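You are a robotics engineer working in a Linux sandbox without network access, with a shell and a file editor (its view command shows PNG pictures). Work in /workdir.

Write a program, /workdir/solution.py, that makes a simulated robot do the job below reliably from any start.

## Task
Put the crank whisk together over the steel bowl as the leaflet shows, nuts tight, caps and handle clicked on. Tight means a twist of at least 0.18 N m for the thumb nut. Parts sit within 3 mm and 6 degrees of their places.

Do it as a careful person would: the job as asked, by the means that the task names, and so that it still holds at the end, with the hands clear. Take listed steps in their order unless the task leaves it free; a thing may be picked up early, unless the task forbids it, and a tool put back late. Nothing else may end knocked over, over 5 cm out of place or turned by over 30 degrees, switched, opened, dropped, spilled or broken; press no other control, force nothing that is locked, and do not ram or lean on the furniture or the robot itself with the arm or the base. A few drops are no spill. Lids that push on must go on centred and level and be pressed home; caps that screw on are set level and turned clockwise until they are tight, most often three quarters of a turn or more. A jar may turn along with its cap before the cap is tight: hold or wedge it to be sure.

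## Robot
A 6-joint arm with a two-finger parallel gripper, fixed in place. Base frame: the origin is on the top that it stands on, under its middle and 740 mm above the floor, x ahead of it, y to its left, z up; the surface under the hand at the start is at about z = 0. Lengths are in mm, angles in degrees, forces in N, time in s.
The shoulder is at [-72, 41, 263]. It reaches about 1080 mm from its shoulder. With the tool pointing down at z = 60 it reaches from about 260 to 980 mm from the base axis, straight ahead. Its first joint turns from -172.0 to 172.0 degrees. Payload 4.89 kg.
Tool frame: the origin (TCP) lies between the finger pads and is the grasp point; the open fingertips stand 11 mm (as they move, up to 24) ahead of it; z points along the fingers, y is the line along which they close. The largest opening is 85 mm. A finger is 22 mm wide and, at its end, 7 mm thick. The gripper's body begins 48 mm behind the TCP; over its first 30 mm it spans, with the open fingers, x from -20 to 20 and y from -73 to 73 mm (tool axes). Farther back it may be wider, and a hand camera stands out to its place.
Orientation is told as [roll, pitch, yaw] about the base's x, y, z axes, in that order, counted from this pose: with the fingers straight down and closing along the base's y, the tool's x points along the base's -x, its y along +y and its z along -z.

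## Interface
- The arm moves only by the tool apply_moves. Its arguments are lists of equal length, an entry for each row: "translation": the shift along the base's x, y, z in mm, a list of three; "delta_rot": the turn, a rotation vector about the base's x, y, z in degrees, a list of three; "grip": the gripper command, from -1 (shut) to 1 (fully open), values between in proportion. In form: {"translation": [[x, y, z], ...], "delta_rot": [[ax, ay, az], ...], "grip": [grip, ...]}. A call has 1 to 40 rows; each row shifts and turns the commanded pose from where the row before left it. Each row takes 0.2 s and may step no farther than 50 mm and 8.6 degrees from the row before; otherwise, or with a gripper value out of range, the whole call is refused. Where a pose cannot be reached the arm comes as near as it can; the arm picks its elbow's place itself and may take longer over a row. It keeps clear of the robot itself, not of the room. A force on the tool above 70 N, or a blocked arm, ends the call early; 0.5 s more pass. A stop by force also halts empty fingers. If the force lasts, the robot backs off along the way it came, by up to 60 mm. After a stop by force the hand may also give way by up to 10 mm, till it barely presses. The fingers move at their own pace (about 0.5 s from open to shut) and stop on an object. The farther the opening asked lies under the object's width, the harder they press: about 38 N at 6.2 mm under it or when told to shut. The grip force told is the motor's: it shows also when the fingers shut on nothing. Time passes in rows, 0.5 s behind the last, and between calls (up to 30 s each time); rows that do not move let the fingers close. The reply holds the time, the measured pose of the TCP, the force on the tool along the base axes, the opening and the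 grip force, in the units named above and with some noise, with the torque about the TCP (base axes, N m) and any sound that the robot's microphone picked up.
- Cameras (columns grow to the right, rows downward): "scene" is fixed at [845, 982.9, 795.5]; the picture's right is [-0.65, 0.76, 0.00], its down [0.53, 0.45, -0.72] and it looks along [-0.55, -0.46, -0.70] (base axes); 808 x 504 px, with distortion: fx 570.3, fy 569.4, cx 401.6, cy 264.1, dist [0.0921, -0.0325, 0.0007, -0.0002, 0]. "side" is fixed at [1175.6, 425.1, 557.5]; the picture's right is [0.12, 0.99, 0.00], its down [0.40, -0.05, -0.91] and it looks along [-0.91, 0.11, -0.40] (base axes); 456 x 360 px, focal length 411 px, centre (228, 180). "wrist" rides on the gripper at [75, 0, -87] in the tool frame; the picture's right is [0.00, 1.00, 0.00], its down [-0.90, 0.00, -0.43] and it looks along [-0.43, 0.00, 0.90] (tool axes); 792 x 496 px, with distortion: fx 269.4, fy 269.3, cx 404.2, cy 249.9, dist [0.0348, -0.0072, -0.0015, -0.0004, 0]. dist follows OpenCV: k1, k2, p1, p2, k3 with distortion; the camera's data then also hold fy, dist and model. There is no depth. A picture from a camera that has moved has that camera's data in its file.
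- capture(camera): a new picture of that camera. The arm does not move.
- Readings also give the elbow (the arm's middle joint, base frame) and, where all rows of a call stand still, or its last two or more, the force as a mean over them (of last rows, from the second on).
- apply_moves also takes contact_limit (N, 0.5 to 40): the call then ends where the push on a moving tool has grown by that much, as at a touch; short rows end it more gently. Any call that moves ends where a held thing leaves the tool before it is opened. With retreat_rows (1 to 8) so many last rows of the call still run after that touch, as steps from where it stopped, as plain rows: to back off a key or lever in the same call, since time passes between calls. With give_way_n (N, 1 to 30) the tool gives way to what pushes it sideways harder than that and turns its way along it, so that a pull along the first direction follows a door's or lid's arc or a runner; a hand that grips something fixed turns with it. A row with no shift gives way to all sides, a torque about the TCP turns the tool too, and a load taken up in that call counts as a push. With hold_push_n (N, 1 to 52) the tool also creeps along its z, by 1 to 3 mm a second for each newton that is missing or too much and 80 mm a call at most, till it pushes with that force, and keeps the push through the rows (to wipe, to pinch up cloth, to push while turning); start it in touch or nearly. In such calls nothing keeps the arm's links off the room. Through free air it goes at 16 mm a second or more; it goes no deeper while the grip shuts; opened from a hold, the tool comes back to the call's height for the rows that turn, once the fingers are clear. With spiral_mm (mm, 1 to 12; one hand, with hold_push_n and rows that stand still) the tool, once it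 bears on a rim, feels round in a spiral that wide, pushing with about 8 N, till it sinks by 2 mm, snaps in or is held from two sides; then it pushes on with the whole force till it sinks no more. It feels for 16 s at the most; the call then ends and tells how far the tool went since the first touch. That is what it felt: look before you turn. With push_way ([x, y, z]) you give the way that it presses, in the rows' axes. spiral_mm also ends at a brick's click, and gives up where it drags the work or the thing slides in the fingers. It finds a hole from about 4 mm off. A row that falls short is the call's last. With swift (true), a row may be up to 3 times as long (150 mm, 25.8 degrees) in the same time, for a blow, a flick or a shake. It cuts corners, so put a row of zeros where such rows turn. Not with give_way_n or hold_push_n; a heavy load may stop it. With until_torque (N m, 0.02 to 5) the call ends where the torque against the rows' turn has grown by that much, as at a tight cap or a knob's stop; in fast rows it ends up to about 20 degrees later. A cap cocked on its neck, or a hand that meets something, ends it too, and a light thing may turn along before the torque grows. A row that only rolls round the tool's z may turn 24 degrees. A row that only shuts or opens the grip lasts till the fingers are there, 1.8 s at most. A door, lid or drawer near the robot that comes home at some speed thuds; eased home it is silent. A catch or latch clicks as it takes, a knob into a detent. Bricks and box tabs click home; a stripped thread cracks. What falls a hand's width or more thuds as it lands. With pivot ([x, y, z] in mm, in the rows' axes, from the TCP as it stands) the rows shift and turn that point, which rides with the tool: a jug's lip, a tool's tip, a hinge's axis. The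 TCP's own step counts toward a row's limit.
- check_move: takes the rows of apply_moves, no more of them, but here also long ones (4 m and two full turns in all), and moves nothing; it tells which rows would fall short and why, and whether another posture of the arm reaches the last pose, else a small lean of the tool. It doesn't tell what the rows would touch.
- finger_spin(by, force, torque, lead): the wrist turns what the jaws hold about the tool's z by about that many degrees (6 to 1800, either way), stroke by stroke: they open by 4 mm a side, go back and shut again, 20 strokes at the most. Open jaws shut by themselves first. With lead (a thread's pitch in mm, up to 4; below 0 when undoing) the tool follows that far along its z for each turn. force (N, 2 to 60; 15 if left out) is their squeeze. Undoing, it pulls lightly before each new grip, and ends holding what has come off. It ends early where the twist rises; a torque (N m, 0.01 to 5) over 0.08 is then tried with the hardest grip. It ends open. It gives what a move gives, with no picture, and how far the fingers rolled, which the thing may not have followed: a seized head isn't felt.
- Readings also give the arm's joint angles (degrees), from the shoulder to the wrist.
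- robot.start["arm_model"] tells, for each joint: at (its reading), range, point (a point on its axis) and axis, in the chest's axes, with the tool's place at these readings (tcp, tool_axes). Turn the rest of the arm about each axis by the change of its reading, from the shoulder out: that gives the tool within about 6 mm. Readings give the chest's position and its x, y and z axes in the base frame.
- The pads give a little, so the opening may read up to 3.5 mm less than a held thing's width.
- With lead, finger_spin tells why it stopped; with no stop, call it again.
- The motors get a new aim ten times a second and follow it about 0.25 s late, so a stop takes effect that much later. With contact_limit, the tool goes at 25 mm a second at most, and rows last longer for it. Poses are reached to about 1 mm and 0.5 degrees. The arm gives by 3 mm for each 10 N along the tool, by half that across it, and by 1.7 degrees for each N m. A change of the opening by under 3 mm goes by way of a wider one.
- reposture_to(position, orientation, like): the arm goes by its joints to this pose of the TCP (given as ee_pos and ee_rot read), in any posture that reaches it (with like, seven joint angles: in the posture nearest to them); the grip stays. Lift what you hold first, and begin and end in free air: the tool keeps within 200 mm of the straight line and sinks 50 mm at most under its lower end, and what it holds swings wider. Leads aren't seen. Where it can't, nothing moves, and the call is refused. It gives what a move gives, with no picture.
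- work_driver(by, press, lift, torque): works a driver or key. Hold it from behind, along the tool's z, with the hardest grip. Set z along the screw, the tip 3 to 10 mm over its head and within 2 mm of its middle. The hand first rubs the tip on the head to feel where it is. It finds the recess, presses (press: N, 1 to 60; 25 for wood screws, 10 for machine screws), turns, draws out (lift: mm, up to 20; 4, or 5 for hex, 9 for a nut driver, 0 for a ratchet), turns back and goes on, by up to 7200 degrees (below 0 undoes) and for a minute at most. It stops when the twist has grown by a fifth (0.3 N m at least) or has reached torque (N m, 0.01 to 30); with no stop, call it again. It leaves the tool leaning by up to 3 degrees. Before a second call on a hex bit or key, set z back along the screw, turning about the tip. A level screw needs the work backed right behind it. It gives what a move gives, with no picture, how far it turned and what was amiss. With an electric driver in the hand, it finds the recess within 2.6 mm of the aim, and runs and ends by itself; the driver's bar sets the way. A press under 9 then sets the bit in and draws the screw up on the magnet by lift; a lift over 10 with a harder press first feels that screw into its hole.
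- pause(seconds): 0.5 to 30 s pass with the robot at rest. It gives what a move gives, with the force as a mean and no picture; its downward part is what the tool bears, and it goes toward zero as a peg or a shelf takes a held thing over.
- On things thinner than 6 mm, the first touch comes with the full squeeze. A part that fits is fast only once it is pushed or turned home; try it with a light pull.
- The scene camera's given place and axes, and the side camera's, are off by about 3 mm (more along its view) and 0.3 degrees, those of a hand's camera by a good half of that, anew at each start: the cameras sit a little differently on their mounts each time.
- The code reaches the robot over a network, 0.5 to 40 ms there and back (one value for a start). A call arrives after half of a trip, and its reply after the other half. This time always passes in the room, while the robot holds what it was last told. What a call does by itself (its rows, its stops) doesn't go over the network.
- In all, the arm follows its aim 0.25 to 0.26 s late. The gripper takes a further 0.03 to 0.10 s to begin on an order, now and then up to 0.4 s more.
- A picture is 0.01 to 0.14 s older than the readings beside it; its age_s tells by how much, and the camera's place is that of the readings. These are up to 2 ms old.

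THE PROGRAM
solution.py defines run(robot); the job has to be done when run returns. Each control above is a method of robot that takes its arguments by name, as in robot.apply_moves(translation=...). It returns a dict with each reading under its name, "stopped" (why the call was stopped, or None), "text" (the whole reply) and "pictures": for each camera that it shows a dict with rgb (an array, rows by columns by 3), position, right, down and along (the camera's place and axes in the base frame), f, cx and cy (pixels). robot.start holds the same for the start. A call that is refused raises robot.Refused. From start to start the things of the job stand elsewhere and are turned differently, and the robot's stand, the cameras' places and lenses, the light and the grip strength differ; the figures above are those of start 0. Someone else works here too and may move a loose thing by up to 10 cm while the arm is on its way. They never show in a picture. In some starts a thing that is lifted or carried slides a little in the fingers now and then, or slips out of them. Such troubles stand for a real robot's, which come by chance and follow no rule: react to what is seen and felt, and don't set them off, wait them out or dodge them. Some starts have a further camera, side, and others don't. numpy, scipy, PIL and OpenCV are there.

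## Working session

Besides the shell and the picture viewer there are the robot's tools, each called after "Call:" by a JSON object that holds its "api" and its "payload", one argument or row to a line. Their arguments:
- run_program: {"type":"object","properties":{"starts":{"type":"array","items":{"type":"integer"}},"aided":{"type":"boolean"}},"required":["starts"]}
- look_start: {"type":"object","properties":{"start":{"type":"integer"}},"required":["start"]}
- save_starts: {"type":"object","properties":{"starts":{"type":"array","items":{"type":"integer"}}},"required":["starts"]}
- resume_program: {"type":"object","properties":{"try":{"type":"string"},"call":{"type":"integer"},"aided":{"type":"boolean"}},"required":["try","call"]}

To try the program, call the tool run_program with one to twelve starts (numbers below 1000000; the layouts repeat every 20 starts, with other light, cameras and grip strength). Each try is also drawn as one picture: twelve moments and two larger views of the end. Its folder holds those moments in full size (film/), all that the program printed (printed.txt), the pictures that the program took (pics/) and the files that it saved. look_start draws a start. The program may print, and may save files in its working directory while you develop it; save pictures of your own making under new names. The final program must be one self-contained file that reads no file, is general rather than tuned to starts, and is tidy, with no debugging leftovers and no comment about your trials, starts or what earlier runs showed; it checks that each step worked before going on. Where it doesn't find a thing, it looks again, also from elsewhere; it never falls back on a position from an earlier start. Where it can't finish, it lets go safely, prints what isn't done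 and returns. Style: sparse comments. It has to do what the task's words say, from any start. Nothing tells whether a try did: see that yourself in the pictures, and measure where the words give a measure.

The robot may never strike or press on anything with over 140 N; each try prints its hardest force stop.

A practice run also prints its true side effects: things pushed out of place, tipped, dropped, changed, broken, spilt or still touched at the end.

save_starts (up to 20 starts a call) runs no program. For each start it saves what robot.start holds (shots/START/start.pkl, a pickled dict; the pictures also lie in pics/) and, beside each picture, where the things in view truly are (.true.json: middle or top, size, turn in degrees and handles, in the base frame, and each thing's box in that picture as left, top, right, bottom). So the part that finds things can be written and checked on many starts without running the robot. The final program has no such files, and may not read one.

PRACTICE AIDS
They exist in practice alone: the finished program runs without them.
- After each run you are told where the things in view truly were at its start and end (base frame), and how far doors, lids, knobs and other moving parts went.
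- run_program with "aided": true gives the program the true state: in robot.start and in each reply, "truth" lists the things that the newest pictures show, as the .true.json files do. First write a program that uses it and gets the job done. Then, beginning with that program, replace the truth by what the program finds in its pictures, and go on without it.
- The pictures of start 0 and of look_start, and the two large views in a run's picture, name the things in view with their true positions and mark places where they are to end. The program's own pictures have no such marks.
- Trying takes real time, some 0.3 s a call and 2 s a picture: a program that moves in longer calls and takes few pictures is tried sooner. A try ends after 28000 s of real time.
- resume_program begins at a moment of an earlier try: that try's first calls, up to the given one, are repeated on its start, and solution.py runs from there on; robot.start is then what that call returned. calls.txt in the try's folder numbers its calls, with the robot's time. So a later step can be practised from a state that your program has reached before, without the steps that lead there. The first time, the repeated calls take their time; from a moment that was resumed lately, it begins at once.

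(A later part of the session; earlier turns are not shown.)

```bash
cd /workdir && cat src/c_vision.py src/d_finding.py
```

```text
# ---------------------------------------------------------------- pictures

class View:
    """A picture with its camera; a hand camera's place follows from the tool's pose and the mount."""

    def __init__(self, picture, tool=None, width=0.0, mount=None):
        self.rgb = np.ascontiguousarray(picture["rgb"])
        self.focal = np.array([picture["f"], picture.get("fy", picture["f"])])
        self.centre = np.array([picture["cx"], picture["cy"]])
        self.dist = np.array(picture.get("dist", np.zeros(5)), float)
        self.fixed = Pose(picture["position"], np.c_[picture["right"], picture["down"], picture["along"]])
        self.tool, self.mount, self.width, self.labels = tool, mount, width, None

    @property
    def hand(self):
        return [] if self.tool is None else [solid.moved(self.tool) for solid in finger_solids(self.width) + knuckle_solids(self.width)]

    @property
    def camera(self):
        return self.fixed if self.tool is None else self.tool @ self.mount

    def project(self, points, camera=None):
        c = (camera or self.camera).into(points)
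        x, y = (np.clip(c[..., i] / np.maximum(c[..., 2], 1e-3), -1.9, 1.9) for i in (0, 1))
        k1, k2, p1, p2 = self.dist[:4]
        r2 = x * x + y * y
        gain = 1 + k1 * r2 + k2 * r2 * r2
        return self.centre + self.focal * np.stack([x * gain + 2 * p1 * x * y + p2 * (r2 + 2 * x * x),
                                                    y * gain + p1 * (r2 + 2 * y * y) + 2 * p2 * x * y], -1)

    def rays(self, pixels):
        pixels = np.asarray(pixels, float)
        plain = cv2.undistortPoints(((pixels - self.centre) / self.focal).reshape(-1, 1, 2), np.eye(3), self.dist)
        return unit(np.c_[plain[:, 0], np.ones(len(plain))] @ self.camera.R.T).reshape(*pixels.shape[:-1], 3)

    def at_height(self, pixels, z):
        rays, eye = self.rays(pixels), self.camera.p
        return eye + rays * ((z - eye[2]) / np.minimum(rays[..., 2], -1e-3))[..., None]

    def shows(self, points, solids=(), border=3):
        uv = self.project(points)
        inside = ((uv > border) & (uv < np.array(self.rgb.shape[1::-1]) - 1 - border)).all(-1)
        return inside & ~hidden_by([*self.hand, *solids], points, self.camera.p)

    def contrast(self):
        """Brightness and two stretched colour differences."""
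        mix = np.array([[0.3, 0.5, 0.2], [1.0, -1.0, 0.0], [0.3, 0.3, -0.6]], np.float32)
        return cv2.transform(self.rgb.astype(np.float32), mix)


def sample(image, pixels):
    grid = np.asarray(pixels, np.float32).reshape(-1, 2)
    padded = np.pad(grid, ((0, -len(grid) % 512), (0, 0))).reshape(-1, 512, 2)
    if not len(grid):
        return np.zeros((*np.shape(pixels)[:-1], *image.shape[2:]), np.float32)
    values = cv2.remap(image, padded, None, cv2.INTER_LINEAR, borderMode=cv2.BORDER_REPLICATE)
    return values.reshape(-1, *image.shape[2:])[:len(grid)].reshape(*np.shape(pixels)[:-1], *image.shape[2:])


class Trace:
    """A shape's outline in one view, with the picture's edge strength across each of its samples."""
    STEP = 0.5

    def __init__(self, view, shape, pose, solids, reach, creases=False):
        place, tangent, out = shape.outline(pose.into(view.camera.p), creases)
        own = [solid.moved(pose) for solid in shape.cover]
        seen = view.shows(pose.out(place + 0.8 * out), [*own, *solids])
        self.view, self.place, self.share = view, place[seen], seen.mean() if len(seen) else 0.0
        points = pose.out(self.place)
        self.pixel = view.project(points)
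        ahead = unit(view.project(points + 0.1 * tangent[seen] @ pose.R.T) - self.pixel)
        normal = ahead[:, ::-1] * [1, -1]
        outward = view.project(points + 0.1 * out[seen] @ pose.R.T) - self.pixel
        self.normal = normal * np.where((normal * outward).sum(1) < 0, -1, 1)[:, None]
        self.offsets = np.arange(-reach - 1, reach + 1.01, self.STEP)
        across = self.pixel[:, None] + self.offsets[:, None] * self.normal[:, None]
        image = view.contrast()
        profile = sum(sample(image, across + s * ahead[:, None]) for s in (-1, 0, 1)) / 3
        self.strength = norm(ndimage.gaussian_filter1d(profile, 1.3, axis=1, order=1, mode="nearest")) / self.STEP

    def shift(self, pose, camera=None):
        """How far the samples lie outside their first places, in pixels, at another pose."""
        return ((self.view.project(pose.out(self.place), camera) - self.pixel) * self.normal).sum(-1)

    def slopes(self, pose, ways):
        return 20 * np.array([self.shift(pose.nudged(0.05 * way)) for way in ways]).T

    def score(self, shifts):
        index = np.clip(np.rint((shifts - self.offsets[0]) / self.STEP).astype(int), 0, len(self.offsets) - 1)
        s = self.strength[np.arange(len(self.place)), index]
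        return (s / (s + 8)).sum(-1)

    def nearest_edges(self, spread):
        """The offset of the likeliest edge at each sample, and its weight."""
        s = self.strength
        peak = (s[:, 1:-1] >= s[:, :-2]) & (s[:, 1:-1] > s[:, 2:])
        worth = peak * np.sqrt(s[:, 1:-1]) * np.exp(-0.5 * (self.offsets[1:-1] / spread) ** 2)
        rows, best = np.arange(len(s)), worth.argmax(1) + 1
        a, b, c = s[rows, best - 1], s[rows, best], s[rows, best + 1]
        fine = np.clip(0.5 * (a - c) / np.minimum(a - 2 * b + c, -1e-6), -1, 1)
        return self.offsets[best] + fine * self.STEP, peak.any(1) * b ** 2 / (b ** 2 + 16)


def robust_step(jacobian, offsets, weights, scale, prior, gone=0.0):
    step = np.zeros(jacobian.shape[1])
    for width in (4 * scale, 2 * scale, scale, scale):
        w = weights / (1 + ((offsets - jacobian @ step) / width) ** 2) ** 2
        step = np.linalg.solve(jacobian.T @ (w[:, None] * jacobian) + np.diag(prior), jacobian.T @ (w * offsets) - prior * gone)
    return step


SLIDE = np.eye(6)[:2]
SLIDE_TURN = np.eye(6)[[0, 1, 5]]
TURN = np.eye(6)[[5]]
SHIFT = np.eye(6)[:3]
FREE = np.eye(6)


def slides(*directions):
    return np.c_[np.array(directions), np.zeros((len(directions), 3))]


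def swings(*axes, lever=ZERO):
    """Turns about a pivot from which the shape's origin lies at lever."""
    return np.c_[np.radians(np.cross(axes, lever)), axes]


def fit(shape, pose, views, ways, solids=(), search=0.0, creases=False, doubt=10.0):
    """Moves a shape along the given twists, by about doubt at most, till its outline lies on the pictures' edges.

    The first two twists are searched over a wider range. Returns the pose and the share of the outline that is matched."""
    def traces(reach):
        found = [Trace(view, shape, pose, solids, reach, creases) for view in views]
        found = [trace for trace in found if len(trace.place)]
        return found, [trace.slopes(pose, ways) for trace in found]

    if search:
        nearest = min(norm(view.camera.p - pose.p) for view in views)
        pitch = nearest / views[0].focal[0]
        found, slopes = traces(np.ceil(1.5 * search / pitch) + 2)
        steps = np.linspace(-search, search, 2 * int(min(np.ceil(search / pitch), 16)) + 1)
        grid = np.array(list(itertools.product(steps, repeat=len(ways[:2]))))
        grid = grid[norm(grid) <= search + 1e-6]
        if found:
            worth = sum(trace.score(grid @ slope[:, :2].T) for trace, slope in zip(found, slopes))
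            worth *= 1 - 0.08 * (norm(grid) / search) ** 2
            pose = pose.nudged(grid[worth.argmax()] @ ways[:2])
    matched, gone = 0.0, np.zeros(len(ways))
    for spread in (3.0, 2.0, 1.2, 1.0):
        found, slopes = traces(np.ceil(2 * spread))
        if sum(len(trace.place) for trace in found) < 12:
            return pose, 0.0
        offsets, weights = np.hstack([trace.nearest_edges(spread) for trace in found])
        jacobian = np.c_[np.vstack(slopes), np.ones(len(offsets))]
        prior = len(offsets) * np.r_[0.006 / np.square(doubt) * np.ones(len(ways)), 0.02]
        step = robust_step(jacobian, offsets, weights, 0.5 * spread, prior, np.r_[gone, 0])
        pose, gone = pose.nudged(step[:-1] @ ways), gone + step[:-1]
        matched = np.mean(weights * (np.abs(offsets - jacobian @ step) < 0.8))
    return pose, matched


def calibrate(mount, views, things):
    """Finds how the hand camera sits on the tool from several views of upright things; changes mount and their poses."""
    for spread in (4.0, 3.0, 2.0, 1.2, 1.0, 1.0):
        blocks, edges = [], []
        for index, thing in enumerate(things):
            others = [solid for other in things if other is not thing for solid in other.cover]
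            for trace in (Trace(view, thing.shape, thing.pose, others, np.ceil(2 * spread)) for view in views):
                if len(trace.place):
                    block = np.zeros((len(trace.place), 6 + 4 * len(things)))
                    block[:, :6] = 20 * np.array([trace.shift(thing.pose, trace.view.tool @ mount.nudged(0.05 * way)) for way in FREE]).T
                    block[:, 6 + 4 * index:10 + 4 * index] = np.c_[trace.slopes(thing.pose, SLIDE_TURN), np.ones(len(block))]
                    blocks.append(block)
                    edges.append(trace.nearest_edges(spread))
        step = robust_step(np.vstack(blocks), *np.hstack(edges), 0.5 * spread, np.r_[0.1, 0.1, 0.1, 5, 5, 5, [0.02, 0.02, 0.02, 5] * len(things)])
        better = mount.nudged(step[:6])
        mount.p, mount.R = better.p, better.R
        for thing, own in zip(things, step[6:].reshape(-1, 4)):
            thing.pose = thing.pose.nudged(own[:3] @ SLIDE_TURN)


# ---------------------------------------------------------------- finding things by their colours

UNSEEN, WOOD, BEECH, TEAL, BLUE, RED, ORANGE, YELLOW, PALE, DARK, OTHER = range(11)


def tints(rgb):
    r, g, b = np.log(cv2.GaussianBlur(rgb.astype(np.float32), (0, 0), 0.6) + 6).transpose(2, 0, 1)
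    return np.dstack([r - g, b - g, g])


def table_tint(views, middle):
    """The table's colour as this camera renders it."""
    points = middle + sheet_of((-300, 300), (-300, 300), 0, 13)
    seen = np.vstack([sample(tints(view.rgb), view.project(points[view.shows(points)])) for view in views])
    warmth = seen[:, 0] - seen[:, 1]
    return np.median(seen[warmth >= np.percentile(warmth, 45)], axis=0) * np.float32([1, 1, 0])


def label_colours(view, tint):
    """Gives each pixel of the view a colour name, judged against the table's colour and brightness."""
    a, b, light = (tints(view.rgb) - tint).transpose(2, 0, 1)
    wood = (np.abs(a) < 0.055) & (np.abs(b + 0.01) < 0.09)

    def spread(image):
        small = cv2.resize(image.astype(np.float32), None, fx=0.125, fy=0.125, interpolation=cv2.INTER_AREA)
        return cv2.GaussianBlur(small, (0, 0), 4) + 0.02 * cv2.GaussianBlur(small, (0, 0), 25)

    shade = light - cv2.resize((spread(light * wood) + 1e-5 * np.median(light)) / (spread(wood) + 1e-5), light.shape[::-1])
    tests = {BLUE: (b > 0.48) & (a < -0.25), TEAL: a < -0.45, RED: (a > 0.6) & (b > -0.12), ORANGE: a > 0.32, YELLOW: b < -0.42,
             DARK: (shade < -0.5) & (b > 0.06), PALE: (b > 0.09) & (a < -0.04), BEECH: (a > 0.065) & (b < -0.06), WOOD: wood}
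    view.labels = np.select(list(tests.values()), list(tests), OTHER).astype(np.uint8)
    height, width = light.shape
    pixels = np.dstack(np.meshgrid(np.arange(1.5, width, 4), np.arange(1.5, height, 4)))
    hand = hidden_by(view.hand, view.camera.p + 400 * view.rays(pixels), view.camera.p).astype(np.uint8)
    view.labels[cv2.resize(cv2.dilate(hand, np.ones((3, 3))), (width, height)) > 0] = UNSEEN
    return view


def sheet_of(x, y, z, gap):
    return np.array([[u, v, z] for u in np.linspace(*x, int(np.ptp(x) / gap) + 2) for v in np.linspace(*y, int(np.ptp(y) / gap) + 2)])


def frame_of(x, y, z):
    points = sheet_of((-x, x), (-y, y), z, 30)
    return points[(np.abs(points[:, :2]) > [x - 1, y - 1]).any(1)]


def hoops(*sizes):
    return np.vstack([radius * circle(int(np.clip(radius, 3, 16))) + z * Z for radius, z in sizes])


def spins(step, period=360):
    return [upright(ZERO, yaw) for yaw in np.arange(0, period, step)]


LYING = 85
TILTS = {"spacer": (0, 90), "nut": (0, 90, 180), "gear": (0, 90, 127, 180), "cap": (0, 90, 180), "handle": (0, 90, 180),
         "blue cap": (0, 90, 180), "funnel": (0, 71, 180)}


def whisk_height(tilt):
    """How high the flange of a whisk is whose wires rest on the table."""
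    return 81.5 * np.cos(np.radians(tilt)) + 17.5


def whisk_rests():
    return [upright(112 * Z)] + [along(whisk_height(tilt) * Z, turn(tilt * heading(yaw)) @ Z)
                                 for tilt, step in ((LYING, 9), (80, 12), (55, 24), (18, 45)) for yaw in range(0, 360, step)]


def resting(kind, tilt, yaw):
    """A part on the level with its middle over the origin, tilted toward yaw."""
    pose = Pose(ZERO, turn(yaw * Z) @ turn(tilt * Y))
    points = pose.out(skin_of(kind))
    return pose.shifted((whisk_height(tilt) if kind == "whisk" else -points[:, 2].min()) * Z - flat(points.mean(0)))


@functools.lru_cache(maxsize=None)
def tumbles(kind):
    """The ways in which a part may come to rest after a fall."""
    if kind not in TILTS:
        return LOOKS[kind].rests
    return [resting(kind, tilt, yaw) for tilt in TILTS[kind] for yaw in (range(0, 360, 24) if tilt % 180 else [0])]


class Looks:
    """A thing's colours, points in it that show them, points round it that do not, and the ways it may rest."""

    def __init__(self, colours, inner, outer, rests=(Pose(),), stride=1):
        self.colours = tuple(float(colours.get(label, 0)) for label in range(OTHER + 1))
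        self.inner, self.outer, self.rests, self.stride = np.vstack(inner), np.vstack(outer), rests, stride


GREY, BLACK, PRINT = {PALE: 1, DARK: 1}, {DARK: 1, PALE: 0.3}, {label: 1 for label in range(TEAL, OTHER + 1)}
LOOKS = {
    "stand": Looks({TEAL: 1}, [frame_of(147, 62, 18)], [frame_of(166, 81, 18)], spins(3, 180), 2),
    "rack": Looks({BEECH: 1}, [frame_of(117, 27, 108), frame_of(117, 33, 6)], [frame_of(135, 44, 108), frame_of(135, 51, 6)],
                  spins(4, 180), 2),
    "bowl": Looks(GREY, [hoops((92, 102), (50, 102), (60, 30))], [hoops((108, 102), (115, 102), (95, 0))], stride=2),
    "bridge": Looks({PALE: 1}, [frame_of(140, 24, 12), sheet_of((-15, 15), (38, 78), 12, 18)],
                    [frame_of(157, 39, 12), sheet_of((-42, 42), (-8, 8), 6, 90), sheet_of((-30, 30), (55, 75), 12, 70)],
                    spins(4), 2),
    "leaflet": Looks(PRINT, [SHEET.out(frame_of(204, 70, 0) + 76 * Y)], [SHEET.out(frame_of(222, 70, 0) + 76 * Y)[[*range(6), *range(-6, 0)]],
                                                                         np.outer(np.linspace(-200, 200, 15), X) - 10 * Y],
                     [upright(ZERO, side + yaw) for side in range(0, 360, 90) for yaw in (-4, -2, 0, 2, 4)], 2),
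    "funnel": Looks({ORANGE: 1, RED: 0.7}, [hoops((23, 60), (22, 54), (12, 42))], [hoops((36, 60), (36, 54))], [Pose(84 * Z)]),
    "ring": Looks({RED: 1}, [hoops((50, 6))], [hoops((34, 6), (66, 6))]),
    "crank": Looks({RED: 1}, [hoops((22, 6)), [[0, 0, 24]], sheet_of((16, 52), (-3, 3), 42, 8)],
                   [hoops((37, 6)), sheet_of((36, 56), (-14, 14), 42, 30)], spins(10)),
    "whisk": Looks({PALE: 1, DARK: 0.8}, [hoops((21, 2), (10, -8), (3, -60), (6, -78)), np.outer([*range(8, 30, 5), *range(-50, -15, 3)], Z)],
                   [radius * circle(8) + z * Z for radius, z in ((26, 32), (38, 0), (26, -36), (30, -76))], whisk_rests()),
    "spacer": Looks(BLACK, [hoops((7, 6), (7, 18), (7, 36))], [hoops((18, 18), (18, 36))]),
    "nut": Looks({PALE: 1, DARK: 0.5}, [hoops((11, 12), (10, 6))], [hoops((21, 12))]),
    "gear": Looks({YELLOW: 1}, [hoops((10, 6), (7, 12))], [hoops((21, 6))]),
    "cap": Looks(BLACK, [hoops((4.5, 6), (4.5, 12))], [hoops((14, 12))]),
    "handle": Looks({BEECH: 1}, [hoops((7, 6), (7, 18), (7, 30))], [hoops((18, 18), (18, 30))]),
    "blue cap": Looks({BLUE: 1}, [hoops((6, 6), (6, 12))], [hoops((17, 12))]),
}


def likeness(thing, views, solids):
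    """The share of a thing's inner points that show its colours, or None if it is out of sight."""
    looks = LOOKS[thing.kind]
    points = thing.pose.out(looks.inner)
    pixels = [view.project(points[view.shows(points, solids)]).round().astype(int) for view in views]
    shown = np.concatenate([view.labels[uv[:, 1], uv[:, 0]] for view, uv in zip(views, pixels)])
    shown = shown[shown != UNSEEN]
    return np.mean(np.array(looks.colours)[shown] > 0) if len(shown) >= 0.4 * len(points) else None


def apart(thing, obstacles):
    """Whether a thing can be where it seems to be, with these obstacles round it."""
    points = thing.pose.out(LOOKS[thing.kind].inner)
    return obstacles.gap(points.mean(0)[None]) > 1 and (thing.kind != "whisk" or thing.pose.tilt < 8 or obstacles.gap(points) > -4)


def silhouette(view, solids):
    mask = np.zeros(view.labels.shape, np.uint8)
    for solid in solids:
        points = solid.skin(max(solid.half[:2].max() / 2, 5))
        points = points[view.camera.into(points)[:, 2] > 20]
        if len(points) > 2:
            cv2.fillConvexPoly(mask, cv2.convexHull(view.project(points).round().astype(np.int32)), 1)
    return cv2.dilate(mask, np.ones((5, 5))) > 0


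class Search:
    """Gathers the colours of several views on level slices of the space over a rectangle of the table."""
    PITCH, LAYER, MARGIN = 3.0, 6, 96

    def __init__(self, views, frame, half, known=()):
        self.views, self.labels = views, [view.labels.copy() for view in views]
        self.size = 8 * np.ceil(np.array(half) / self.PITCH / 4).astype(int)
        self.frame = frame @ Pose(np.r_[-(self.size - 1) / 2 * self.PITCH, 0])
        self.known, self.slices, self.sums = [], {}, {}
        for view, labels in zip(views, self.labels):
            labels[silhouette(view, [MOUNT_PLATE, BASE_COLUMN]) & (labels != WOOD) & (labels != RED)] = UNSEEN
        for thing in known:
            self.explain(thing)

    def explain(self, thing):
        """Takes the pixels that a known thing accounts for out of the evidence."""
        own = (np.array(LOOKS[thing.kind].colours) > 0) | (np.arange(OTHER + 1) == OTHER)
        for view, labels in zip(self.views, self.labels):
            mask = silhouette(view, thing.solids)
            labels[mask] *= ~own[labels[mask]]
        self.known.append(thing)
        self.sums = {}

    def evidence(self, colours, layer):
        """For each cell of a slice: the least and the most that the views leave for the share of these colours."""
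        if layer not in self.slices:
            x, y = np.meshgrid(*[np.arange(1.5, count, 4) * self.PITCH for count in self.size])
            points = self.frame.out(np.dstack([x, y, np.full(x.shape, layer * self.LAYER)]))
            self.slices[layer] = [np.float32([*view.project(points).transpose(2, 0, 1), view.focal[0] / norm(points - view.camera.p)])
                                  for view in self.views]
        if (colours, layer) not in self.sums:
            tables = np.pad(np.float32([colours, np.arange(OTHER + 1) > 0]), ((0, 0), (0, 255 - OTHER)))
            total = np.zeros((2, *self.size[::-1]), np.float32)
            for coarse, labels in zip(self.slices[layer], self.labels):
                u, v, weight = (cv2.resize(layer_map, tuple(self.size)) for layer_map in coarse)
                shown = cv2.remap(labels, u, v, cv2.INTER_NEAREST)
                total += [weight * cv2.LUT(shown, table) for table in tables]
            self.sums[colours, layer] = [np.pad((total[0] + 0.08 * doubt) / (total[1] + 0.08), self.MARGIN, constant_values=doubt)
                                         for doubt in (0.0, 0.5)]
        return self.sums[colours, layer]

    def mean(self, looks, points, which):
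        cells = np.rint(points[points[:, 2] > -3] / [self.PITCH, self.PITCH, self.LAYER]).astype(int) + [self.MARGIN, self.MARGIN, 0]
        return sum(self.evidence(looks.colours, k)[which][j:j + self.size[1]:looks.stride, i:i + self.size[0]:looks.stride]
                   for i, j, k in cells) / len(cells)

    def candidates(self, kind, rests, most, least=0.2):
        """The places that look most like this kind of thing, best first."""
        looks, self.sums = LOOKS[kind], {}
        scores = np.array([np.int16(1000 * (self.mean(looks, rest.out(looks.inner), 0) - self.mean(looks, rest.out(looks.outer), 1)))
                           for rest in rests])
        taken, found = Obstacles([solid for thing in self.known for solid in thing.cover]), []
        reach = int(max(norm(looks.inner[:, :2]).max(), 15) / self.PITCH / looks.stride) + 1
        for _ in range(8 * most):
            k, j, i = np.unravel_index(scores.argmax(), scores.shape)
            if scores[k, j, i] < 1000 * least or len(found) == most:
                break
            thing = Thing(kind, self.frame @ rests[k].shifted(self.PITCH * looks.stride * np.array([i, j, 0])), scores[k, j, i] / 1000)
            if apart(thing, taken):
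                found.append(thing)
            similar = [kind in TILTS or rest.axis @ rests[k].axis > 0.85 for rest in rests]
            scores[similar, max(j - reach, 0):j + reach + 1, max(i - reach, 0):i + reach + 1] = 0
        return found

    def wood(self, layer):
        share = self.evidence(tuple(float(label == WOOD) for label in range(OTHER + 1)), layer)[0]
        return share[self.MARGIN:-self.MARGIN, self.MARGIN:-self.MARGIN]

    def cluttered(self):
        """Whether something is there that no known thing accounts for."""
        share = self.evidence(tuple(float(label > WOOD) for label in range(OTHER + 1)), 1)[0]
        return cv2.erode(share, np.ones((4, 4))).max() > 0.75

    def doubtful(self):
        """Places that are not seen to be bare table."""
        cells = np.argwhere(cv2.blur(self.wood(1), (3, 3))[12:-12, 12:-12] < 0.5)[:, ::-1] + 12
        cells = np.unique(cells // 8, axis=0) * 8 + 3.5
        return self.frame.out(np.c_[cells * self.PITCH, np.full(len(cells), 10)])

    def table(self):
        """The middle and the half sizes of the table top."""
        mask = cv2.morphologyEx((self.wood(0) > 0.55).astype(np.uint8), cv2.MORPH_OPEN, np.ones((9, 9)))
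        _, patches, stats, _ = cv2.connectedComponentsWithStats(cv2.dilate(mask, np.ones((51, 51))))
        cells = np.argwhere(mask & (patches == 1 + stats[1:, cv2.CC_STAT_AREA].argmax()))[:, ::-1]
        middle, size, angle = cv2.minAreaRect(np.float32(cells * self.PITCH))
        return self.frame @ upright([*middle, 0], angle), np.array(size) / 2
```

```bash
cd /workdir && cat src/e_arm.py src/f_room.py
```

```text
# ---------------------------------------------------------------- the arm

SHOULDER = np.array([60.0, 0.0, 263.0])
UPPER_ARM, FOREARM, WRIST_ASIDE, WRIST_AHEAD, HAND_LENGTH = 425.0, 392.0, 134.0, 100.0, 242.0
JOINT_RANGE = np.array([[-168, 168], [-90, 110], [12, 161], [-60, 268], [18, 162], [-171, 171]])
MOUNT_PLATE = box((-115, 160), (-215, 135), (0, 100))
BASE_COLUMN = rod(78, 100, 335, SHOULDER[0])
POLE = rod(35, 100, 1200, -85, -170)


def leeway(q):
    return np.minimum(q - JOINT_RANGE[:, 0], JOINT_RANGE[:, 1] - q).min()


def posture(tool, slack=0.0):
    """The joint angles for a pose of the tool, elbow up, or None if it is out of range."""
    wrist = tool.p - HAND_LENGTH * tool.axis - SHOULDER
    if np.hypot(*wrist[:2]) < WRIST_ASIDE + 15:
        return None
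    swing = bearing(wrist) - np.degrees(np.arcsin(WRIST_ASIDE / np.hypot(*wrist[:2])))
    out, left = heading(swing), heading(swing + 90)
    ahead = unit(cross(tool.axis, left))
    x, z = (wrist - WRIST_AHEAD * ahead) @ np.c_[out, Z]
    bend = np.arccos(np.clip((x * x + z * z - UPPER_ARM ** 2 - FOREARM ** 2) / (2 * UPPER_ARM * FOREARM), -1, 1))
    lift = np.arctan2(x, z) - np.arctan2(FOREARM * np.sin(bend), UPPER_ARM + FOREARM * np.cos(bend))
    q = np.degrees([np.radians(swing), lift, bend, lift + bend - np.arctan2(-ahead[2], ahead @ out), np.arccos(tool.axis @ left),
                    np.arctan2(tool.R[:, 0] @ cross(ahead, tool.axis), -tool.R[:, 0] @ ahead)])
    return q if leeway(q) >= -slack else None


def skeleton(q):
    """The tool's pose at these joint angles, and balls (x, y, z, radius) along the upper arm, forearm and wrist."""
    out, left = heading(q[0]), heading(q[0] + 90)
    pitch = q[1] + q[2] - q[3]
    upper, fore, ahead, down = (out * np.sin(a) + Z * np.cos(a) for a in np.radians([q[1], q[1] + q[2], pitch + 90, pitch + 180]))
    elbow = SHOULDER + UPPER_ARM * upper
    end = elbow + FOREARM * fore
    wrist = end + WRIST_ASIDE * left + WRIST_AHEAD * ahead
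    axis = left * np.cos(np.radians(q[4])) + down * np.sin(np.radians(q[4]))
    x = turn(q[5] * axis) @ -ahead

    def balls(a, b, count, radius):
        return np.append(a, radius) + np.outer(np.arange(count) / (count - 1), np.append(b - a, 0))

    return (Pose(wrist + HAND_LENGTH * axis, np.c_[x, cross(axis, x), axis]),
            balls(SHOULDER + 138 * left, elbow + 138 * left, 9, 58), balls(elbow + 7 * left, end + 7 * left, 10, 50),
            np.vstack([balls(end - 10 * left, end + WRIST_ASIDE * left, 4, 50), balls(wrist - 115 * ahead, wrist, 4, 48),
                       balls(wrist - 20 * axis, wrist + 90 * axis, 4, 46)]))


def line(a, b, gap=15.0):
    count = int(max(norm(b.p - a.p) / gap, norm(turn_vector(b.R @ a.R.T)) / 8)) + 1
    return [a.toward(b, (i + 1) / count) for i in range(count)]


class Arm:
    """Turns poses into rows and keeps track of the commanded pose."""

    def __init__(self, robot):
        self.robot, self.reply = robot, robot.start
        self.aim, self.opening, self.heard, self.held, self.lost = self.tool, self.width, "", None, None

    @property
    def tool(self):
        return Pose(self.reply["ee_pos"], Rotation.from_euler("xyz", self.reply["ee_rot"], degrees=True).as_matrix() @ DOWN)

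    pose = tool

    @property
    def width(self):
        return float(np.clip(self.reply["grip_width"], 0, 85))

    def rows(self, poses):
        """The rows through these poses, rounded as the robot takes them, and where they end."""
        shifts, turns, at = [], [], self.aim
        for pose in poses:
            shifts.append((pose.p - at.p).round(1))
            turns.append(turn_vector(pose.R @ at.R.T).round(2))
            at = at.nudged(np.r_[shifts[-1], turns[-1]])
        grip = float(np.clip(self.opening / 42.5 - 1, -1, 1))
        return dict(translation=np.array(shifts).tolist(), delta_rot=np.array(turns).tolist(), grip=[grip] * len(poses)), at

    def take(self, reply, aim=None):
        self.reply = reply
        self.heard += reply["text"]
        note(reply)  #D
        self.aim = self.tool if aim is None or reply["stopped"] or norm(aim.p - self.tool.p) > 12 else aim
        if self.held is not None and (self.width < 0.6 or "left the tool" in (reply["stopped"] or "")):
            self.lost = self.let_go(None)
            raise Trouble(f"the {self.lost.kind} slipped out of the fingers")
        return reply

    def let_go(self, host):
        thing, self.held = self.held, None
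        thing.hand_over(host)
        return thing

    def send(self, poses, **options):
        rows, end = self.rows(poses)
        return self.take(self.robot.apply_moves(**rows, **options), None if "hold_push_n" in options else end)

    def reaches(self, poses):
        picks = np.unique(np.linspace(0, len(poses) - 1, 40).round().astype(int))
        try:
            verdict = self.robot.check_move(**self.rows([poses[i] for i in picks])[0])
            if verdict.get("would fall short"): log("   short:", verdict["text"][:200])  #D
            return not verdict.get("would fall short")
        except self.robot.Refused:
            return True

    def follow(self, poses, step, **options):
        """Goes through the poses, easing in and out, at step mm a row (one number, or one for each pose)."""
        steps, poses = np.broadcast_to(step, len(poses)), [self.aim, *poses]
        marks = np.cumsum([0] + [max(norm(b.p - a.p) / step, norm(turn_vector(b.R @ a.R.T)) / np.clip(step / 3, 2, 8), 1e-6)
                                 for a, b, step in zip(poses, poses[1:], steps)])
        ramp = 2 if steps.max() > 6 else 0
        count = int(np.ceil(marks[-1])) + ramp
        pace = np.minimum(np.minimum(np.arange(count) + 0.5, count - np.arange(count) - 0.5) / max(ramp, 0.5), 1)
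        places = np.minimum(np.interp(np.cumsum(pace) / pace.sum() * marks[-1], marks, np.arange(len(poses))), len(poses) - 1.000001)
        rows = [poses[int(place)].toward(poses[int(place) + 1], place % 1) for place in places]
        for first in range(0, count, 40):
            batch = rows[first:first + 40]
            stopped = self.send(batch, **options)["stopped"]
            if stopped or norm(self.tool.p - batch[-1].p) > 12 or angle_between(self.tool.axis, batch[-1].axis) > 3:
                raise Trouble(f"the arm stopped on its way ({stopped or 'it fell short'})")

    def feel(self, goal, limit, step=4.0):
        """Goes straight to a pose unless something is in the way; tells whether it got there."""
        return not self.send(line(self.aim, goal, step)[:40], contact_limit=limit)["stopped"] and norm(self.tool.p - goal.p) < 5

    def settle(self, goal, within=0.5):
        """Corrects the pose till the measured one is over the goal, or the tool bears on something."""
        for attempt in range(10):
            error = self.tool.p - goal.p
            there = norm(error[:2]) < within and abs(error[2]) < 2 * within + 0.3 and norm(turn_vector(self.tool.R @ goal.R.T)) < 0.4
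            if there or norm(np.array(self.reply["force"])) > 7:
                return
            drift = self.tool.p - self.aim.p
            self.aim = Pose(self.aim.p + np.where(np.abs(drift) > 1.3, 0.8, 0.35) * drift, self.tool.R)
            if not self.feel(goal.shifted(0.2 * heading(137 * attempt)), 10, 3):
                return

    def grip(self, opening):
        self.opening = opening
        return self.send([self.aim])

    def press(self, force, rows=5, **options):
        return self.send([self.aim] * rows, hold_push_n=force, push_way=[0, 0, -1], **options)

    def ease(self):
        """Takes the push off the tool."""
        self.follow([self.aim.shifted(0.2 * np.clip(self.reply["force"][2], 0.5, 30) * Z)], 2)
        self.aim = self.tool


# ---------------------------------------------------------------- keeping clear

def with_margin(gap, margin):
    """A gap less its margin, most of which may be given up where there is no other way."""
    return max(gap - margin, gap / margin - 0.25) if gap > 0 else gap - margin


class Clearance:
    """Tells how far the arm, the hand and its load stay from the table, the robot and the given solids."""
    BODY, POST = Obstacles([BASE_COLUMN, POLE]), Obstacles([POLE])

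    def __init__(self, solids, width, load=None):
        self.obstacles = Obstacles([MOUNT_PLATE, *solids])
        self.fingers, self.hand = hand_skin(round(width))
        self.load = load

    def of_hand(self, tool):
        fingers, hand = tool.out(self.fingers), tool.out(self.hand)
        if fingers[:, 2].min() < 0.7:
            return -1.0
        gap = min(self.obstacles.gap(fingers) - 1, with_margin(self.obstacles.gap(hand), 4), hand[:, 2].min() - 4)
        if self.load is not None:
            load = tool.out(self.load)
            gap = min(gap, self.obstacles.gap(load) - 2, load[:, 2].min() - 2)
        return gap

    def of_arm(self, q):
        tool, upper, fore, wrist = skeleton(q)
        balls = np.vstack([upper[2:], fore, wrist])
        hand = np.vstack([tool.out(self.hand[::5]), *([] if self.load is None else [tool.out(self.load[::5])])])
        outer = np.vstack([np.c_[hand, np.zeros(len(hand))], wrist])
        inner = np.vstack([upper, fore[:5]])
        own = (norm(outer[:, None, :3] - inner[:, :3]) - outer[:, None, 3] - inner[:, 3]).min()
        return min(with_margin(self.obstacles.gap(balls[:, :3], balls[:, 3]), 8), (balls[:, 2] - balls[:, 3]).min() - 8, own,
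                   self.BODY.gap(outer[:, :3], outer[:, 3]), self.POST.gap(balls[3:, :3], balls[3:, 3]))

    def strain(self, poses):
        """How tight a short way is; infinite where it is blocked or out of reach."""
        total, last = 0.0, None
        for tool in poses:
            q = posture(tool)
            if q is None or (last is not None and np.abs(q - last).max() > 45):
                return np.inf
            gap, last = min(self.of_hand(tool), self.of_arm(q)), q
            if gap < 0:
                return np.inf
            total += 12 / (gap + 1) + 4 / (leeway(q) + 3)
        return total / len(poses)

    def gap(self, tool):
        q = posture(tool, 30)
        return -99.0 if q is None else min(self.of_hand(tool), self.of_arm(q), 10 * leeway(q))

    def lowest(self, tool):
        return min(tool.out(points)[:, 2].min() for points in (self.fingers, self.hand, self.load) if points is not None)


class Lattice:
    """Poses round the joints' straight way from start to goal: shifted to the sides, and to several heights."""
    ASIDE, LEVELS = np.arange(-200, 201, 50.0), np.array([70, 105, 140, 175, 210, 250, 290, 340, 400])

    def __init__(self, clearance, start, goal):
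        first, last = posture(start, np.inf), posture(goal, np.inf)
        count = int(np.abs((last - first) * [2, 2, 1.5, 1, 1, 0.7]).max() / 7) + 2
        self.clearance, self.spine = clearance, [start, *(skeleton(q)[0] for q in np.linspace(first, last, count + 1)[1:-1]), goal]
        lows = np.array([clearance.lowest(tool) for tool in self.spine])
        self.levels = np.unique([*self.LEVELS[np.abs(self.LEVELS[:, None] - lows[[0, -1]]).min(1) > 12], *lows[[0, -1]]])
        chord = flat(goal.p - start.p)
        aside = unit(cross(Z, chord) if norm(chord) > 60 else flat(goal.p - SHOULDER))
        ground = np.array([tool.p - low * Z for tool, low in zip(self.spine, lows)])[:, None] + self.ASIDE[:, None] * aside
        self.places = ground[:, :, None] + self.levels[:, None] * Z
        self.nodes = np.arange(self.places[..., 0].size).reshape(self.places.shape[:3])
        self.ends = [self.nodes[i, len(self.ASIDE) // 2, np.searchsorted(self.levels, lows[i])] for i in (0, -1)]

    def pose(self, node):
        index = np.unravel_index(node, self.nodes.shape)
        return Pose(self.places[index], self.spine[index[0]].R)

    def links(self):
        """The nodes at both ends of each link, and its length, in which turning counts too."""
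        padded = np.pad(self.nodes, 1, constant_values=-1)
        pairs = np.hstack([[self.nodes.ravel(), np.roll(padded, shift, (0, 1, 2))[1:-1, 1:-1, 1:-1].ravel()]
                           for shift in itertools.product((0, -1), (-1, 0, 1), (-1, 0, 1)) if any(shift)])
        a, b = pairs[:, pairs[1] >= 0]
        turned_by = np.cumsum([0] + [norm(turn_vector(u.R @ v.R.T)) for u, v in zip(self.spine, self.spine[1:])])
        spots = np.c_[self.places.reshape(-1, 3), np.repeat(3 * turned_by, self.nodes[0].size)]
        return a, b, norm(spots[b] - spots[a]) + 1

    def way(self, tolls):
        """The cheapest clear way with the gap before each of its poses, or None; gaps are worked out only where needed."""
        (a, b, lengths), (start, goal) = self.links(), self.ends
        gaps = np.full(self.nodes.size, np.nan)
        gaps[start] = self.clearance.gap(self.pose(start))
        least, guesses, narrows = min(gaps[start] - 0.5, 0), np.full(self.nodes.size, 99.0), np.full(len(a), np.nan)

        def price(gap):
            return np.where(gap < least, np.inf, (np.maximum(25 - gap, 0) / 5) ** 3)

        for _ in range(200):
            gap = np.where(np.isnan(gaps), guesses, gaps)
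            rates = tolls.ravel() + price(gap)
            weights = lengths * (1 + (rates[a] + rates[b]) / 2 + price(np.nan_to_num(narrows, nan=99.0)))
            cost, before = dijkstra(sparse.csr_matrix((weights, (a, b)), 2 * gaps.shape), indices=start, return_predecessors=True)
            if cost[goal] == np.inf:
                return None
            path = [goal]
            while path[0] != start:
                path.insert(0, before[path[0]])
            fresh = [node for node in path if np.isnan(gaps[node])]
            for node in fresh:
                gaps[node] = self.clearance.gap(self.pose(node))
                if gaps[node] < 20 and self.clearance.of_hand(self.pose(node)) <= gaps[node]:
                    below = slice(node - node % len(self.levels), node)
                    guesses[below] = np.minimum(guesses[below], max(gaps[node], 1))
            if fresh:
                continue
            used = [np.flatnonzero((a == u) & (b == v))[0] for u, v in zip(path, path[1:])]
            unsure = [i for i in used if np.isnan(narrows[i]) and gaps[a[i]] + gaps[b[i]] < lengths[i] + 10]
            for i in unsure:
                narrows[i] = min(map(self.clearance.gap, line(self.pose(a[i]), self.pose(b[i]), 10)))
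            if all(narrows[i] > min(gaps[a[i]], gaps[b[i]], 25) - 3 and narrows[i] >= least for i in unsure):
                return [self.pose(node) for node in path[1:]], np.fmin(np.minimum(gaps[a], gaps[b]), narrows)[used]
        return None
```

```bash
cd /workdir && cat src/g_scene.py
```

```text
# ---------------------------------------------------------------- knowing the table

LARGE = ("stand", "rack", "bowl", "bridge", "leaflet")
STOCK = [*LARGE, "funnel", "ring", "crank", "blue cap", "handle", *2 * ["gear", "whisk", "spacer", "nut", "cap"]]


class Scene:
    """Where the things are, and the looking that keeps this true."""

    def __init__(self, robot, arm):
        self.robot, self.arm = robot, arm
        self.lens = View(robot.start["pictures"]["wrist"], arm.tool, 85.0)
        self.mount = self.lens.mount = arm.tool.inverse() @ self.lens.fixed
        self.things, self.walls, self.unknown = [], [], []
        self.tint, self.table, self.half = None, None, None
        self.caution = 0.0  # how far to keep off the walls
        self.fallen = {}  # kind: the way that the axis of the missing part pointed last

    @property
    def held(self):
        return self.arm.held

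    def all(self, kind):
        return [thing for thing in self.things if thing.kind == kind]

    def solids(self, *without):
        return self.walls + self.unknown + [solid for thing in self.things if thing not in (self.held, *without) for solid in thing.solids]

    def cover(self, *without):
        return [MOUNT_PLATE, *[solid for thing in self.things if thing not in without for solid in thing.cover]]

    def picture(self):
        reply = self.robot.capture(camera="wrist")
        view = View(reply["pictures"]["wrist"], self.arm.tool, self.arm.width, self.mount)
        keep(view, self, reply)  #D
        return view if self.tint is None else label_colours(view, self.tint)

    def tolls(self, lattice):
        """What passing each node costs: an empty hand keeps high, a load low and over bare table."""
        if self.held is None:
            return np.broadcast_to(np.maximum(165 - lattice.levels, 0) / 50, lattice.nodes.shape)
        offsets = np.array([tool.R @ self.held.seat.p for tool in lattice.spine])
        ground = flat(lattice.places[:, :, 0] + offsets[:, None]).reshape(-1, 3) + 8 * Z
        deep = [MOUNT_PLATE, *(rod(100, 0, 99).moved(bowl.pose) for bowl in self.all("bowl") if bowl is not self.held)]
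        risky = (Obstacles(deep).distances(ground).min(0) < 25) | (np.abs(self.table.into(ground)[:, :2]) > self.half - 70).any(1)
        crowded = Obstacles(self.solids()).distances(ground).min(0) < 25
        return (8 * risky + 1.5 * crowded).reshape(len(offsets), -1, 1) + np.abs(lattice.levels - 70) / 60

    def travel(self, goal, opening=None):
        """Takes the hand to a pose, slowly where it is tight; tells whether there was a way."""
        arm, solids = self.arm, self.solids()
        if posture(goal) is None:
            return False
        if opening is not None and (opening < arm.opening or Clearance(solids, opening).of_hand(arm.aim) > 4):
            arm.opening = opening
        lattice = Lattice(Clearance(solids, arm.opening) if self.held is None else
                          Clearance(solids, arm.width, self.held.seat.out(skin_of(self.held.kind))), arm.aim, goal)
        way = lattice.way(self.tolls(lattice))
        if way is None or way[1].min() < 8: log("   way", way and way[1].min())  #D
        if way is None or not arm.reaches(way[0]):
            return False
        try:
            arm.follow(way[0], np.clip(1.8 * way[1], 7, 36 if self.held is None else 26))
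        finally:
            if self.walls and "on something outside" in (arm.reply["stopped"] or ""):
                self.caution += 25
                self.raise_walls()
        if opening not in (None, arm.opening):
            arm.grip(opening)
        return True

    def view_from(self, tool):
        """A list with the picture from this pose, empty if the hand does not get there."""
        try:
            return [self.picture()] if self.travel(tool, 85) else []
        except Trouble as trouble:  #D
            log("TROUBLE looking", str(trouble))  #D
            return []  #D
        except Trouble:
            return []

    def vantage(self, point, yaw, lean, distance):
        tool = tool_pose(ZERO, yaw, lean)
        camera = tool @ self.mount
        return tool.shifted(point - camera.p - distance * (turn(10 * camera.R[:, 0]) @ camera.axis))

    def inspect(self, points, centres, distance, most, *own):
        """Pictures that between them show the points from near by and from different sides."""
        options = [self.vantage(centre, yaw, lean, distance) for centre in centres for yaw in range(0, 360, 45) for lean in (0, 25)]
        options = [tool for tool in options if posture(tool) is not None]
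        cover, sights, worth = self.cover(*own), [], []
        for tool in options:
            self.lens.tool = tool
            offset = points - self.lens.camera.p
            sights.append(unit(offset))
            worth.append(self.lens.shows(points, cover, 25) * np.minimum(distance / norm(offset), 1) ** 2)
        sights, worth, views = np.array(sights), np.array(worth), []
        clearance = Clearance(self.solids(), 85)
        while len(views) < most and worth.any():
            now = posture(self.arm.aim)
            trips = [0 if now is None else np.abs(posture(tool) - now).max() for tool in options]
            best = np.argmax(worth.sum(1) / (1 + np.array(trips) / 600))
            seen = self.view_from(options[best]) if clearance.strain([options[best]]) < 1.2 else []
            if seen:
                views += seen
                worth *= 1 - worth[best] * (0.4 + 0.6 * np.exp(((sights * sights[best]).sum(-1) - 1) / 0.1))
            worth[best] = 0
        return views

    def overview(self):
        """High pictures round the place that the scene camera looks at."""
        camera = View(self.robot.start["pictures"]["scene"]).camera
        middle = camera.p - camera.axis * camera.p[2] / camera.axis[2]
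        offset = flat(middle - SHOULDER)
        over = flat(SHOULDER) + unit(offset) * np.clip(norm(offset), 480, 620) + 420 * Z
        if not self.things:
            self.arm.follow([self.arm.aim.shifted(max(420 - self.arm.aim.p[2], 0) * Z)], 36)
        views = [view for yaw in (-135, -45, 45, 135) for view in self.view_from(tool_pose(over, bearing(offset) + yaw, 5))]
        if not views:
            raise Trouble("no way to a place to look from")
        self.tint = table_tint(views, middle) if self.tint is None else self.tint
        views = [label_colours(view, self.tint) for view in views]
        for name in {"scene", "side"} & set(self.robot.start["pictures"]):
            view = View(self.robot.capture(camera=name)["pictures"][name])
            views.append(label_colours(view, table_tint([view], middle)))
        if self.table is None:
            self.table, self.half = Search(views, Pose(middle), (950, 950)).table()
        return views

    def raise_walls(self):
        """The room's walls stand at the table's edges behind the leaflet, where a sill juts out, and behind the bowl."""
        self.walls = []
        for thing in self.all("leaflet") + self.all("bowl"):
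            place = self.table.into(thing.pose.p)[:2]
            axis = np.argmin(self.half - np.abs(place)) if not self.walls else 1 - axis
            spans = [(-1500, 1500), (-1500, 1500), (-100, 1500)]
            spans[axis] = sorted(np.sign(place[axis]) * (self.half[axis] + np.array([-self.caution - 30 * (thing.kind == "leaflet"), 300])))
            self.walls.append(box(*spans).moved(self.table))

    def survey(self):
        views = self.overview()
        self.identify(Search(views, self.table, self.half), LARGE)
        if self.missing(LARGE):
            views += self.inspect_all(views, [])
            self.identify(Search(views, self.table, self.half, self.things), LARGE)
        if self.missing(("stand", "bowl", "bridge")):
            raise Trouble(f"not found: {', '.join(self.missing(LARGE))}")
        self.raise_walls()
        views += self.inspect_all(views, self.things)
        for attempt in range(3):
            bridge = self.loose("bridge")[0]
            close = self.inspect(bridge.pose.out(frame_of(60, 29, 12)), [bridge.pose.out(12 * Z)], 205, 4)
            if self.refine(bridge, close[-1:], 10) > 0.25:
                break
            self.seek(bridge)
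        close = [view for view in close if (likeness(bridge, [view], self.cover(bridge)) or 0) > 0.7]
        self.refine(bridge, close)
        calibrate(self.mount, [view for view in views[::2] + close if view.tool], [bridge, *self.all("stand")])
        log("mount", self.mount.p)  #D
        for thing in self.things:
            if thing is not bridge:
                self.refine(thing, views + close, 12)
        self.identify(Search(views + close, self.table, self.half, self.things))
        for whisk in self.all("whisk"):
            self.refine(whisk, self.look_at(whisk), 6)

    def inspect_all(self, views, known):
        """Closer pictures of every place that the given views do not show to be bare."""
        points = Search(views, self.table, self.half, known).doubtful()
        points = points[Obstacles([MOUNT_PLATE, *self.solids()]).distances(points).min(0) > 8]
        self.unknown = [box((-1500, 1500), (-1500, 1500), (0, 150))]
        try:
            return self.inspect(points, np.unique(np.round(points / [130, 130, 10]), axis=0) * [130, 130, 10], 350, 8)
        finally:
            self.unknown = []

    def missing(self, kinds=STOCK):
        return [kind for kind in dict.fromkeys(kinds) if len(self.all(kind)) < STOCK.count(kind)]

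    def refine(self, thing, views, search=0.0, doubt=10.0):
        """Fits a thing that rests on the table to the nearest views; returns the share of its outline that is matched."""
        middle = thing.pose.out(LOOKS[thing.kind].inner)
        cover = self.cover(thing)
        views = [view for view in views if view.shows(middle, cover).mean() > 0.3]
        blur = [norm(view.camera.p - thing.pose.p) / view.focal[0] * (1 if view.tool else 3) for view in views]
        views = [views[i] for i in np.argsort(blur)[:5] if blur[i] < min(blur) + 1.2]
        if not views or not len(thing.shape.edges):
            return 0.0
        turns = 60 < thing.pose.tilt < 150 or thing.kind in ("stand", "rack", "bridge", "crank")
        if thing.kind == "whisk" and len(views) > 2:
            pose, matched = self.fit_whisk(thing, views, cover, search)
        else:
            pose, matched = fit(thing.shape, thing.pose, views, SLIDE_TURN if turns else SLIDE, cover, search, doubt=doubt)
        if thing.kind == "crank":
            pose = fit(LEVER, pose, views, TURN, cover, 10, True)[0]
            pose, matched = fit(thing.shape, pose, views, SLIDE_TURN, cover, doubt=2)
        if matched > 0.25:
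            thing.pose = pose
        return matched

    @staticmethod
    def fit_whisk(thing, views, cover, search):
        """A whisk may lean on something or hang; most often it lies flat, which is told more exactly."""
        pose, matched = fit(thing.shape, thing.pose, views, np.r_[SHIFT, swings(*thing.pose.R.T[:2])], cover, search)
        if pose.tilt > 70 and pose.p[2] < 36:
            lying = Pose(flat(pose.p) + whisk_height(LYING) * Z, resting("whisk", LYING, bearing(pose.axis)).R)
            lying, share = fit(thing.shape, lying, views, SLIDE_TURN, cover, 3)
            log("   whisk", pose.tilt, pose.p[2], matched, share)  #D
            if share > matched - 0.08:
                return lying, share
        return pose, matched

    def look_at(self, thing, distance=200):
        points = thing.pose.out(thing.shape.edges[::4, 0])
        return self.inspect(points, [points.mean(0)], distance, 3, thing)

    def measure(self, thing, ways, poses=None, shape=None, search=4.0):
        """Fits a thing, from the likeliest of some poses, to close pictures from several sides; tells whether they show it."""
        views, cover = self.look_at(thing), self.cover(thing)
        fits = [fit(shape or thing.shape, pose, views, ways, cover, search, True) for pose in poses or [thing.pose] if views]
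        pose, matched = max(fits, key=lambda item: item[1], default=(None, 0.0))
        log("  measure", thing.kind, views and pose.p - thing.pose.p, views and turn_vector(pose.R @ thing.pose.R.T), matched, len(views))  #D
        if matched > 0.3:
            thing.pose = pose
        return matched > 0.3

    def examine(self, thing, axis):
        """Finds out how a part lies that may have tumbled; in doubt its axis is taken to point as it did."""
        views, cover = self.look_at(thing, 170), self.cover(thing)
        place = flat(thing.skin.mean(0)) + self.level_under(thing) * Z
        fits = [fit(thing.shape, rest.shifted(place), views, SLIDE_TURN, cover, 8) for rest in tumbles(thing.kind) if views]
        log("  examine", thing.kind, [(pose.tilt, m) for pose, m in sorted(fits, key=lambda item: -item[1])[:5]])  #D
        pose, matched = max(fits, key=lambda item: item[1] + 0.04 * item[0].axis @ axis, default=(None, 0.0))
        if matched > 0.33:
            thing.pose, thing.fell = pose, True
        return matched > 0.33

    def level_under(self, thing):
        """The height of the nearest level surface under a part's middle."""
        middle = thing.skin.mean(0)
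        tops = [solid.pose.p[2] + solid.half[2] for other in self.things if other.kind in ("stand", "rack", "bridge") and other is not thing
                for solid in other.solids if not solid.round and Obstacles([solid]).gap(flat(middle)[None] + solid.pose.p[2] * Z) < 2]
        return max((top for top in tops if top < middle[2]), default=0.0)

    def candidates(self, search, kind, tumbled):
        if not tumbled:
            return search.candidates(kind, LOOKS[kind].rests, 10 if kind == "whisk" else 4)
        found = [(thing, level) for level in (0, 18, 112, 145) for thing in search.candidates(
            kind, [rest.shifted(level * Z) for rest in tumbles(kind)], 10 if kind == "whisk" else 3)]
        return sorted((thing for thing, level in found if abs(self.level_under(thing) - level) < 12), key=lambda thing: -thing.score)

    def best_match(self, search, kind, tumbled):
        """The likeliest thing of a kind, fitted to the pictures, and how sure it is."""
        best, surest = None, 0.0
        for thing in self.candidates(search, kind, tumbled):
            matched = 0.6 if kind == "leaflet" else self.refine(thing, search.views, 12 if kind in LARGE else 6)
            sure = thing.score + (2 * matched - 0.5 if kind == "whisk" else max(matched, 0.5 * (kind in LARGE)))
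            log("  candidate", kind, thing.pose.p, thing.pose.tilt, thing.score, matched)  #D
            if sure > surest:
                best, surest = thing, sure
            if sure > 1.1:
                break
        return best, surest

    def identify(self, search, kinds=STOCK, thorough=False):
        """Adds the missing things that the search shows, the plainest first."""
        for bar, anyhow in ((1.1, False), (0.75, False), (0.7, True))[:2 + thorough]:
            for kind in self.missing(kinds):
                for attempt in range(3):
                    tumbled = anyhow or kind in self.fallen
                    thing, sure = self.best_match(search, kind, tumbled) if self.missing([kind]) else (None, 0)
                    if sure < bar:
                        break
                    self.things.append(thing)
                    search.explain(thing)
                    if tumbled and kind in TILTS and not self.examine(thing, self.fallen.get(kind, Z)):
                        self.things.remove(thing)
        self.fallen = {kind: axis for kind, axis in self.fallen.items() if self.missing([kind])}

    def forget_moved(self, views, middle, span):
        """Drops the loose parts near a place that the views no longer show there."""
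        near = [thing for thing in self.things if thing.host is None and thing.kind not in ("leaflet", "stand", "rack")
                and norm(flat(thing.pose.p - middle)) < span]
        shares = [likeness(thing, views, self.cover(thing)) for thing in near]
        gone = [thing for thing, share in zip(near, shares) if share is not None and share < 0.35]
        log("  gone", [(thing.kind, share) for thing, share in zip(near, shares) if share is not None and share < 0.7])  #D
        self.things = [thing for thing in self.things if thing not in gone]

    def seek(self, thing):
        """Looks round its last place for a part that is not there any more."""
        self.things.remove(thing)
        middle, span = flat(thing.pose.p) + 10 * Z, 150 + norm(LOOKS[thing.kind].inner[:, :2]).max()
        views = self.inspect(middle + sheet_of((-span, span), (-span, span), 0, 40), middle + 70 * circle(4), 330, 3)
        if views:
            self.forget_moved(views, middle, span)
            self.identify(Search(views, Pose(flat(middle)), (span + 50, span + 50), self.things), thorough=True)

    def loose(self, kind):
        """The parts of this kind that are not built in yet; looks all over the table if none is known."""
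        for attempt in range(3):
            found = [thing for thing in self.all(kind) if thing.host is None]
            if found:
                return found
            if attempt < 2:
                views = self.overview()
                self.forget_moved(views, self.table.p, np.inf)
                views += self.inspect_all(views, self.things)
                self.identify(Search(views, self.table, self.half, self.things), thorough=True)
        raise Missing(f"the {kind} is not to be found")
```

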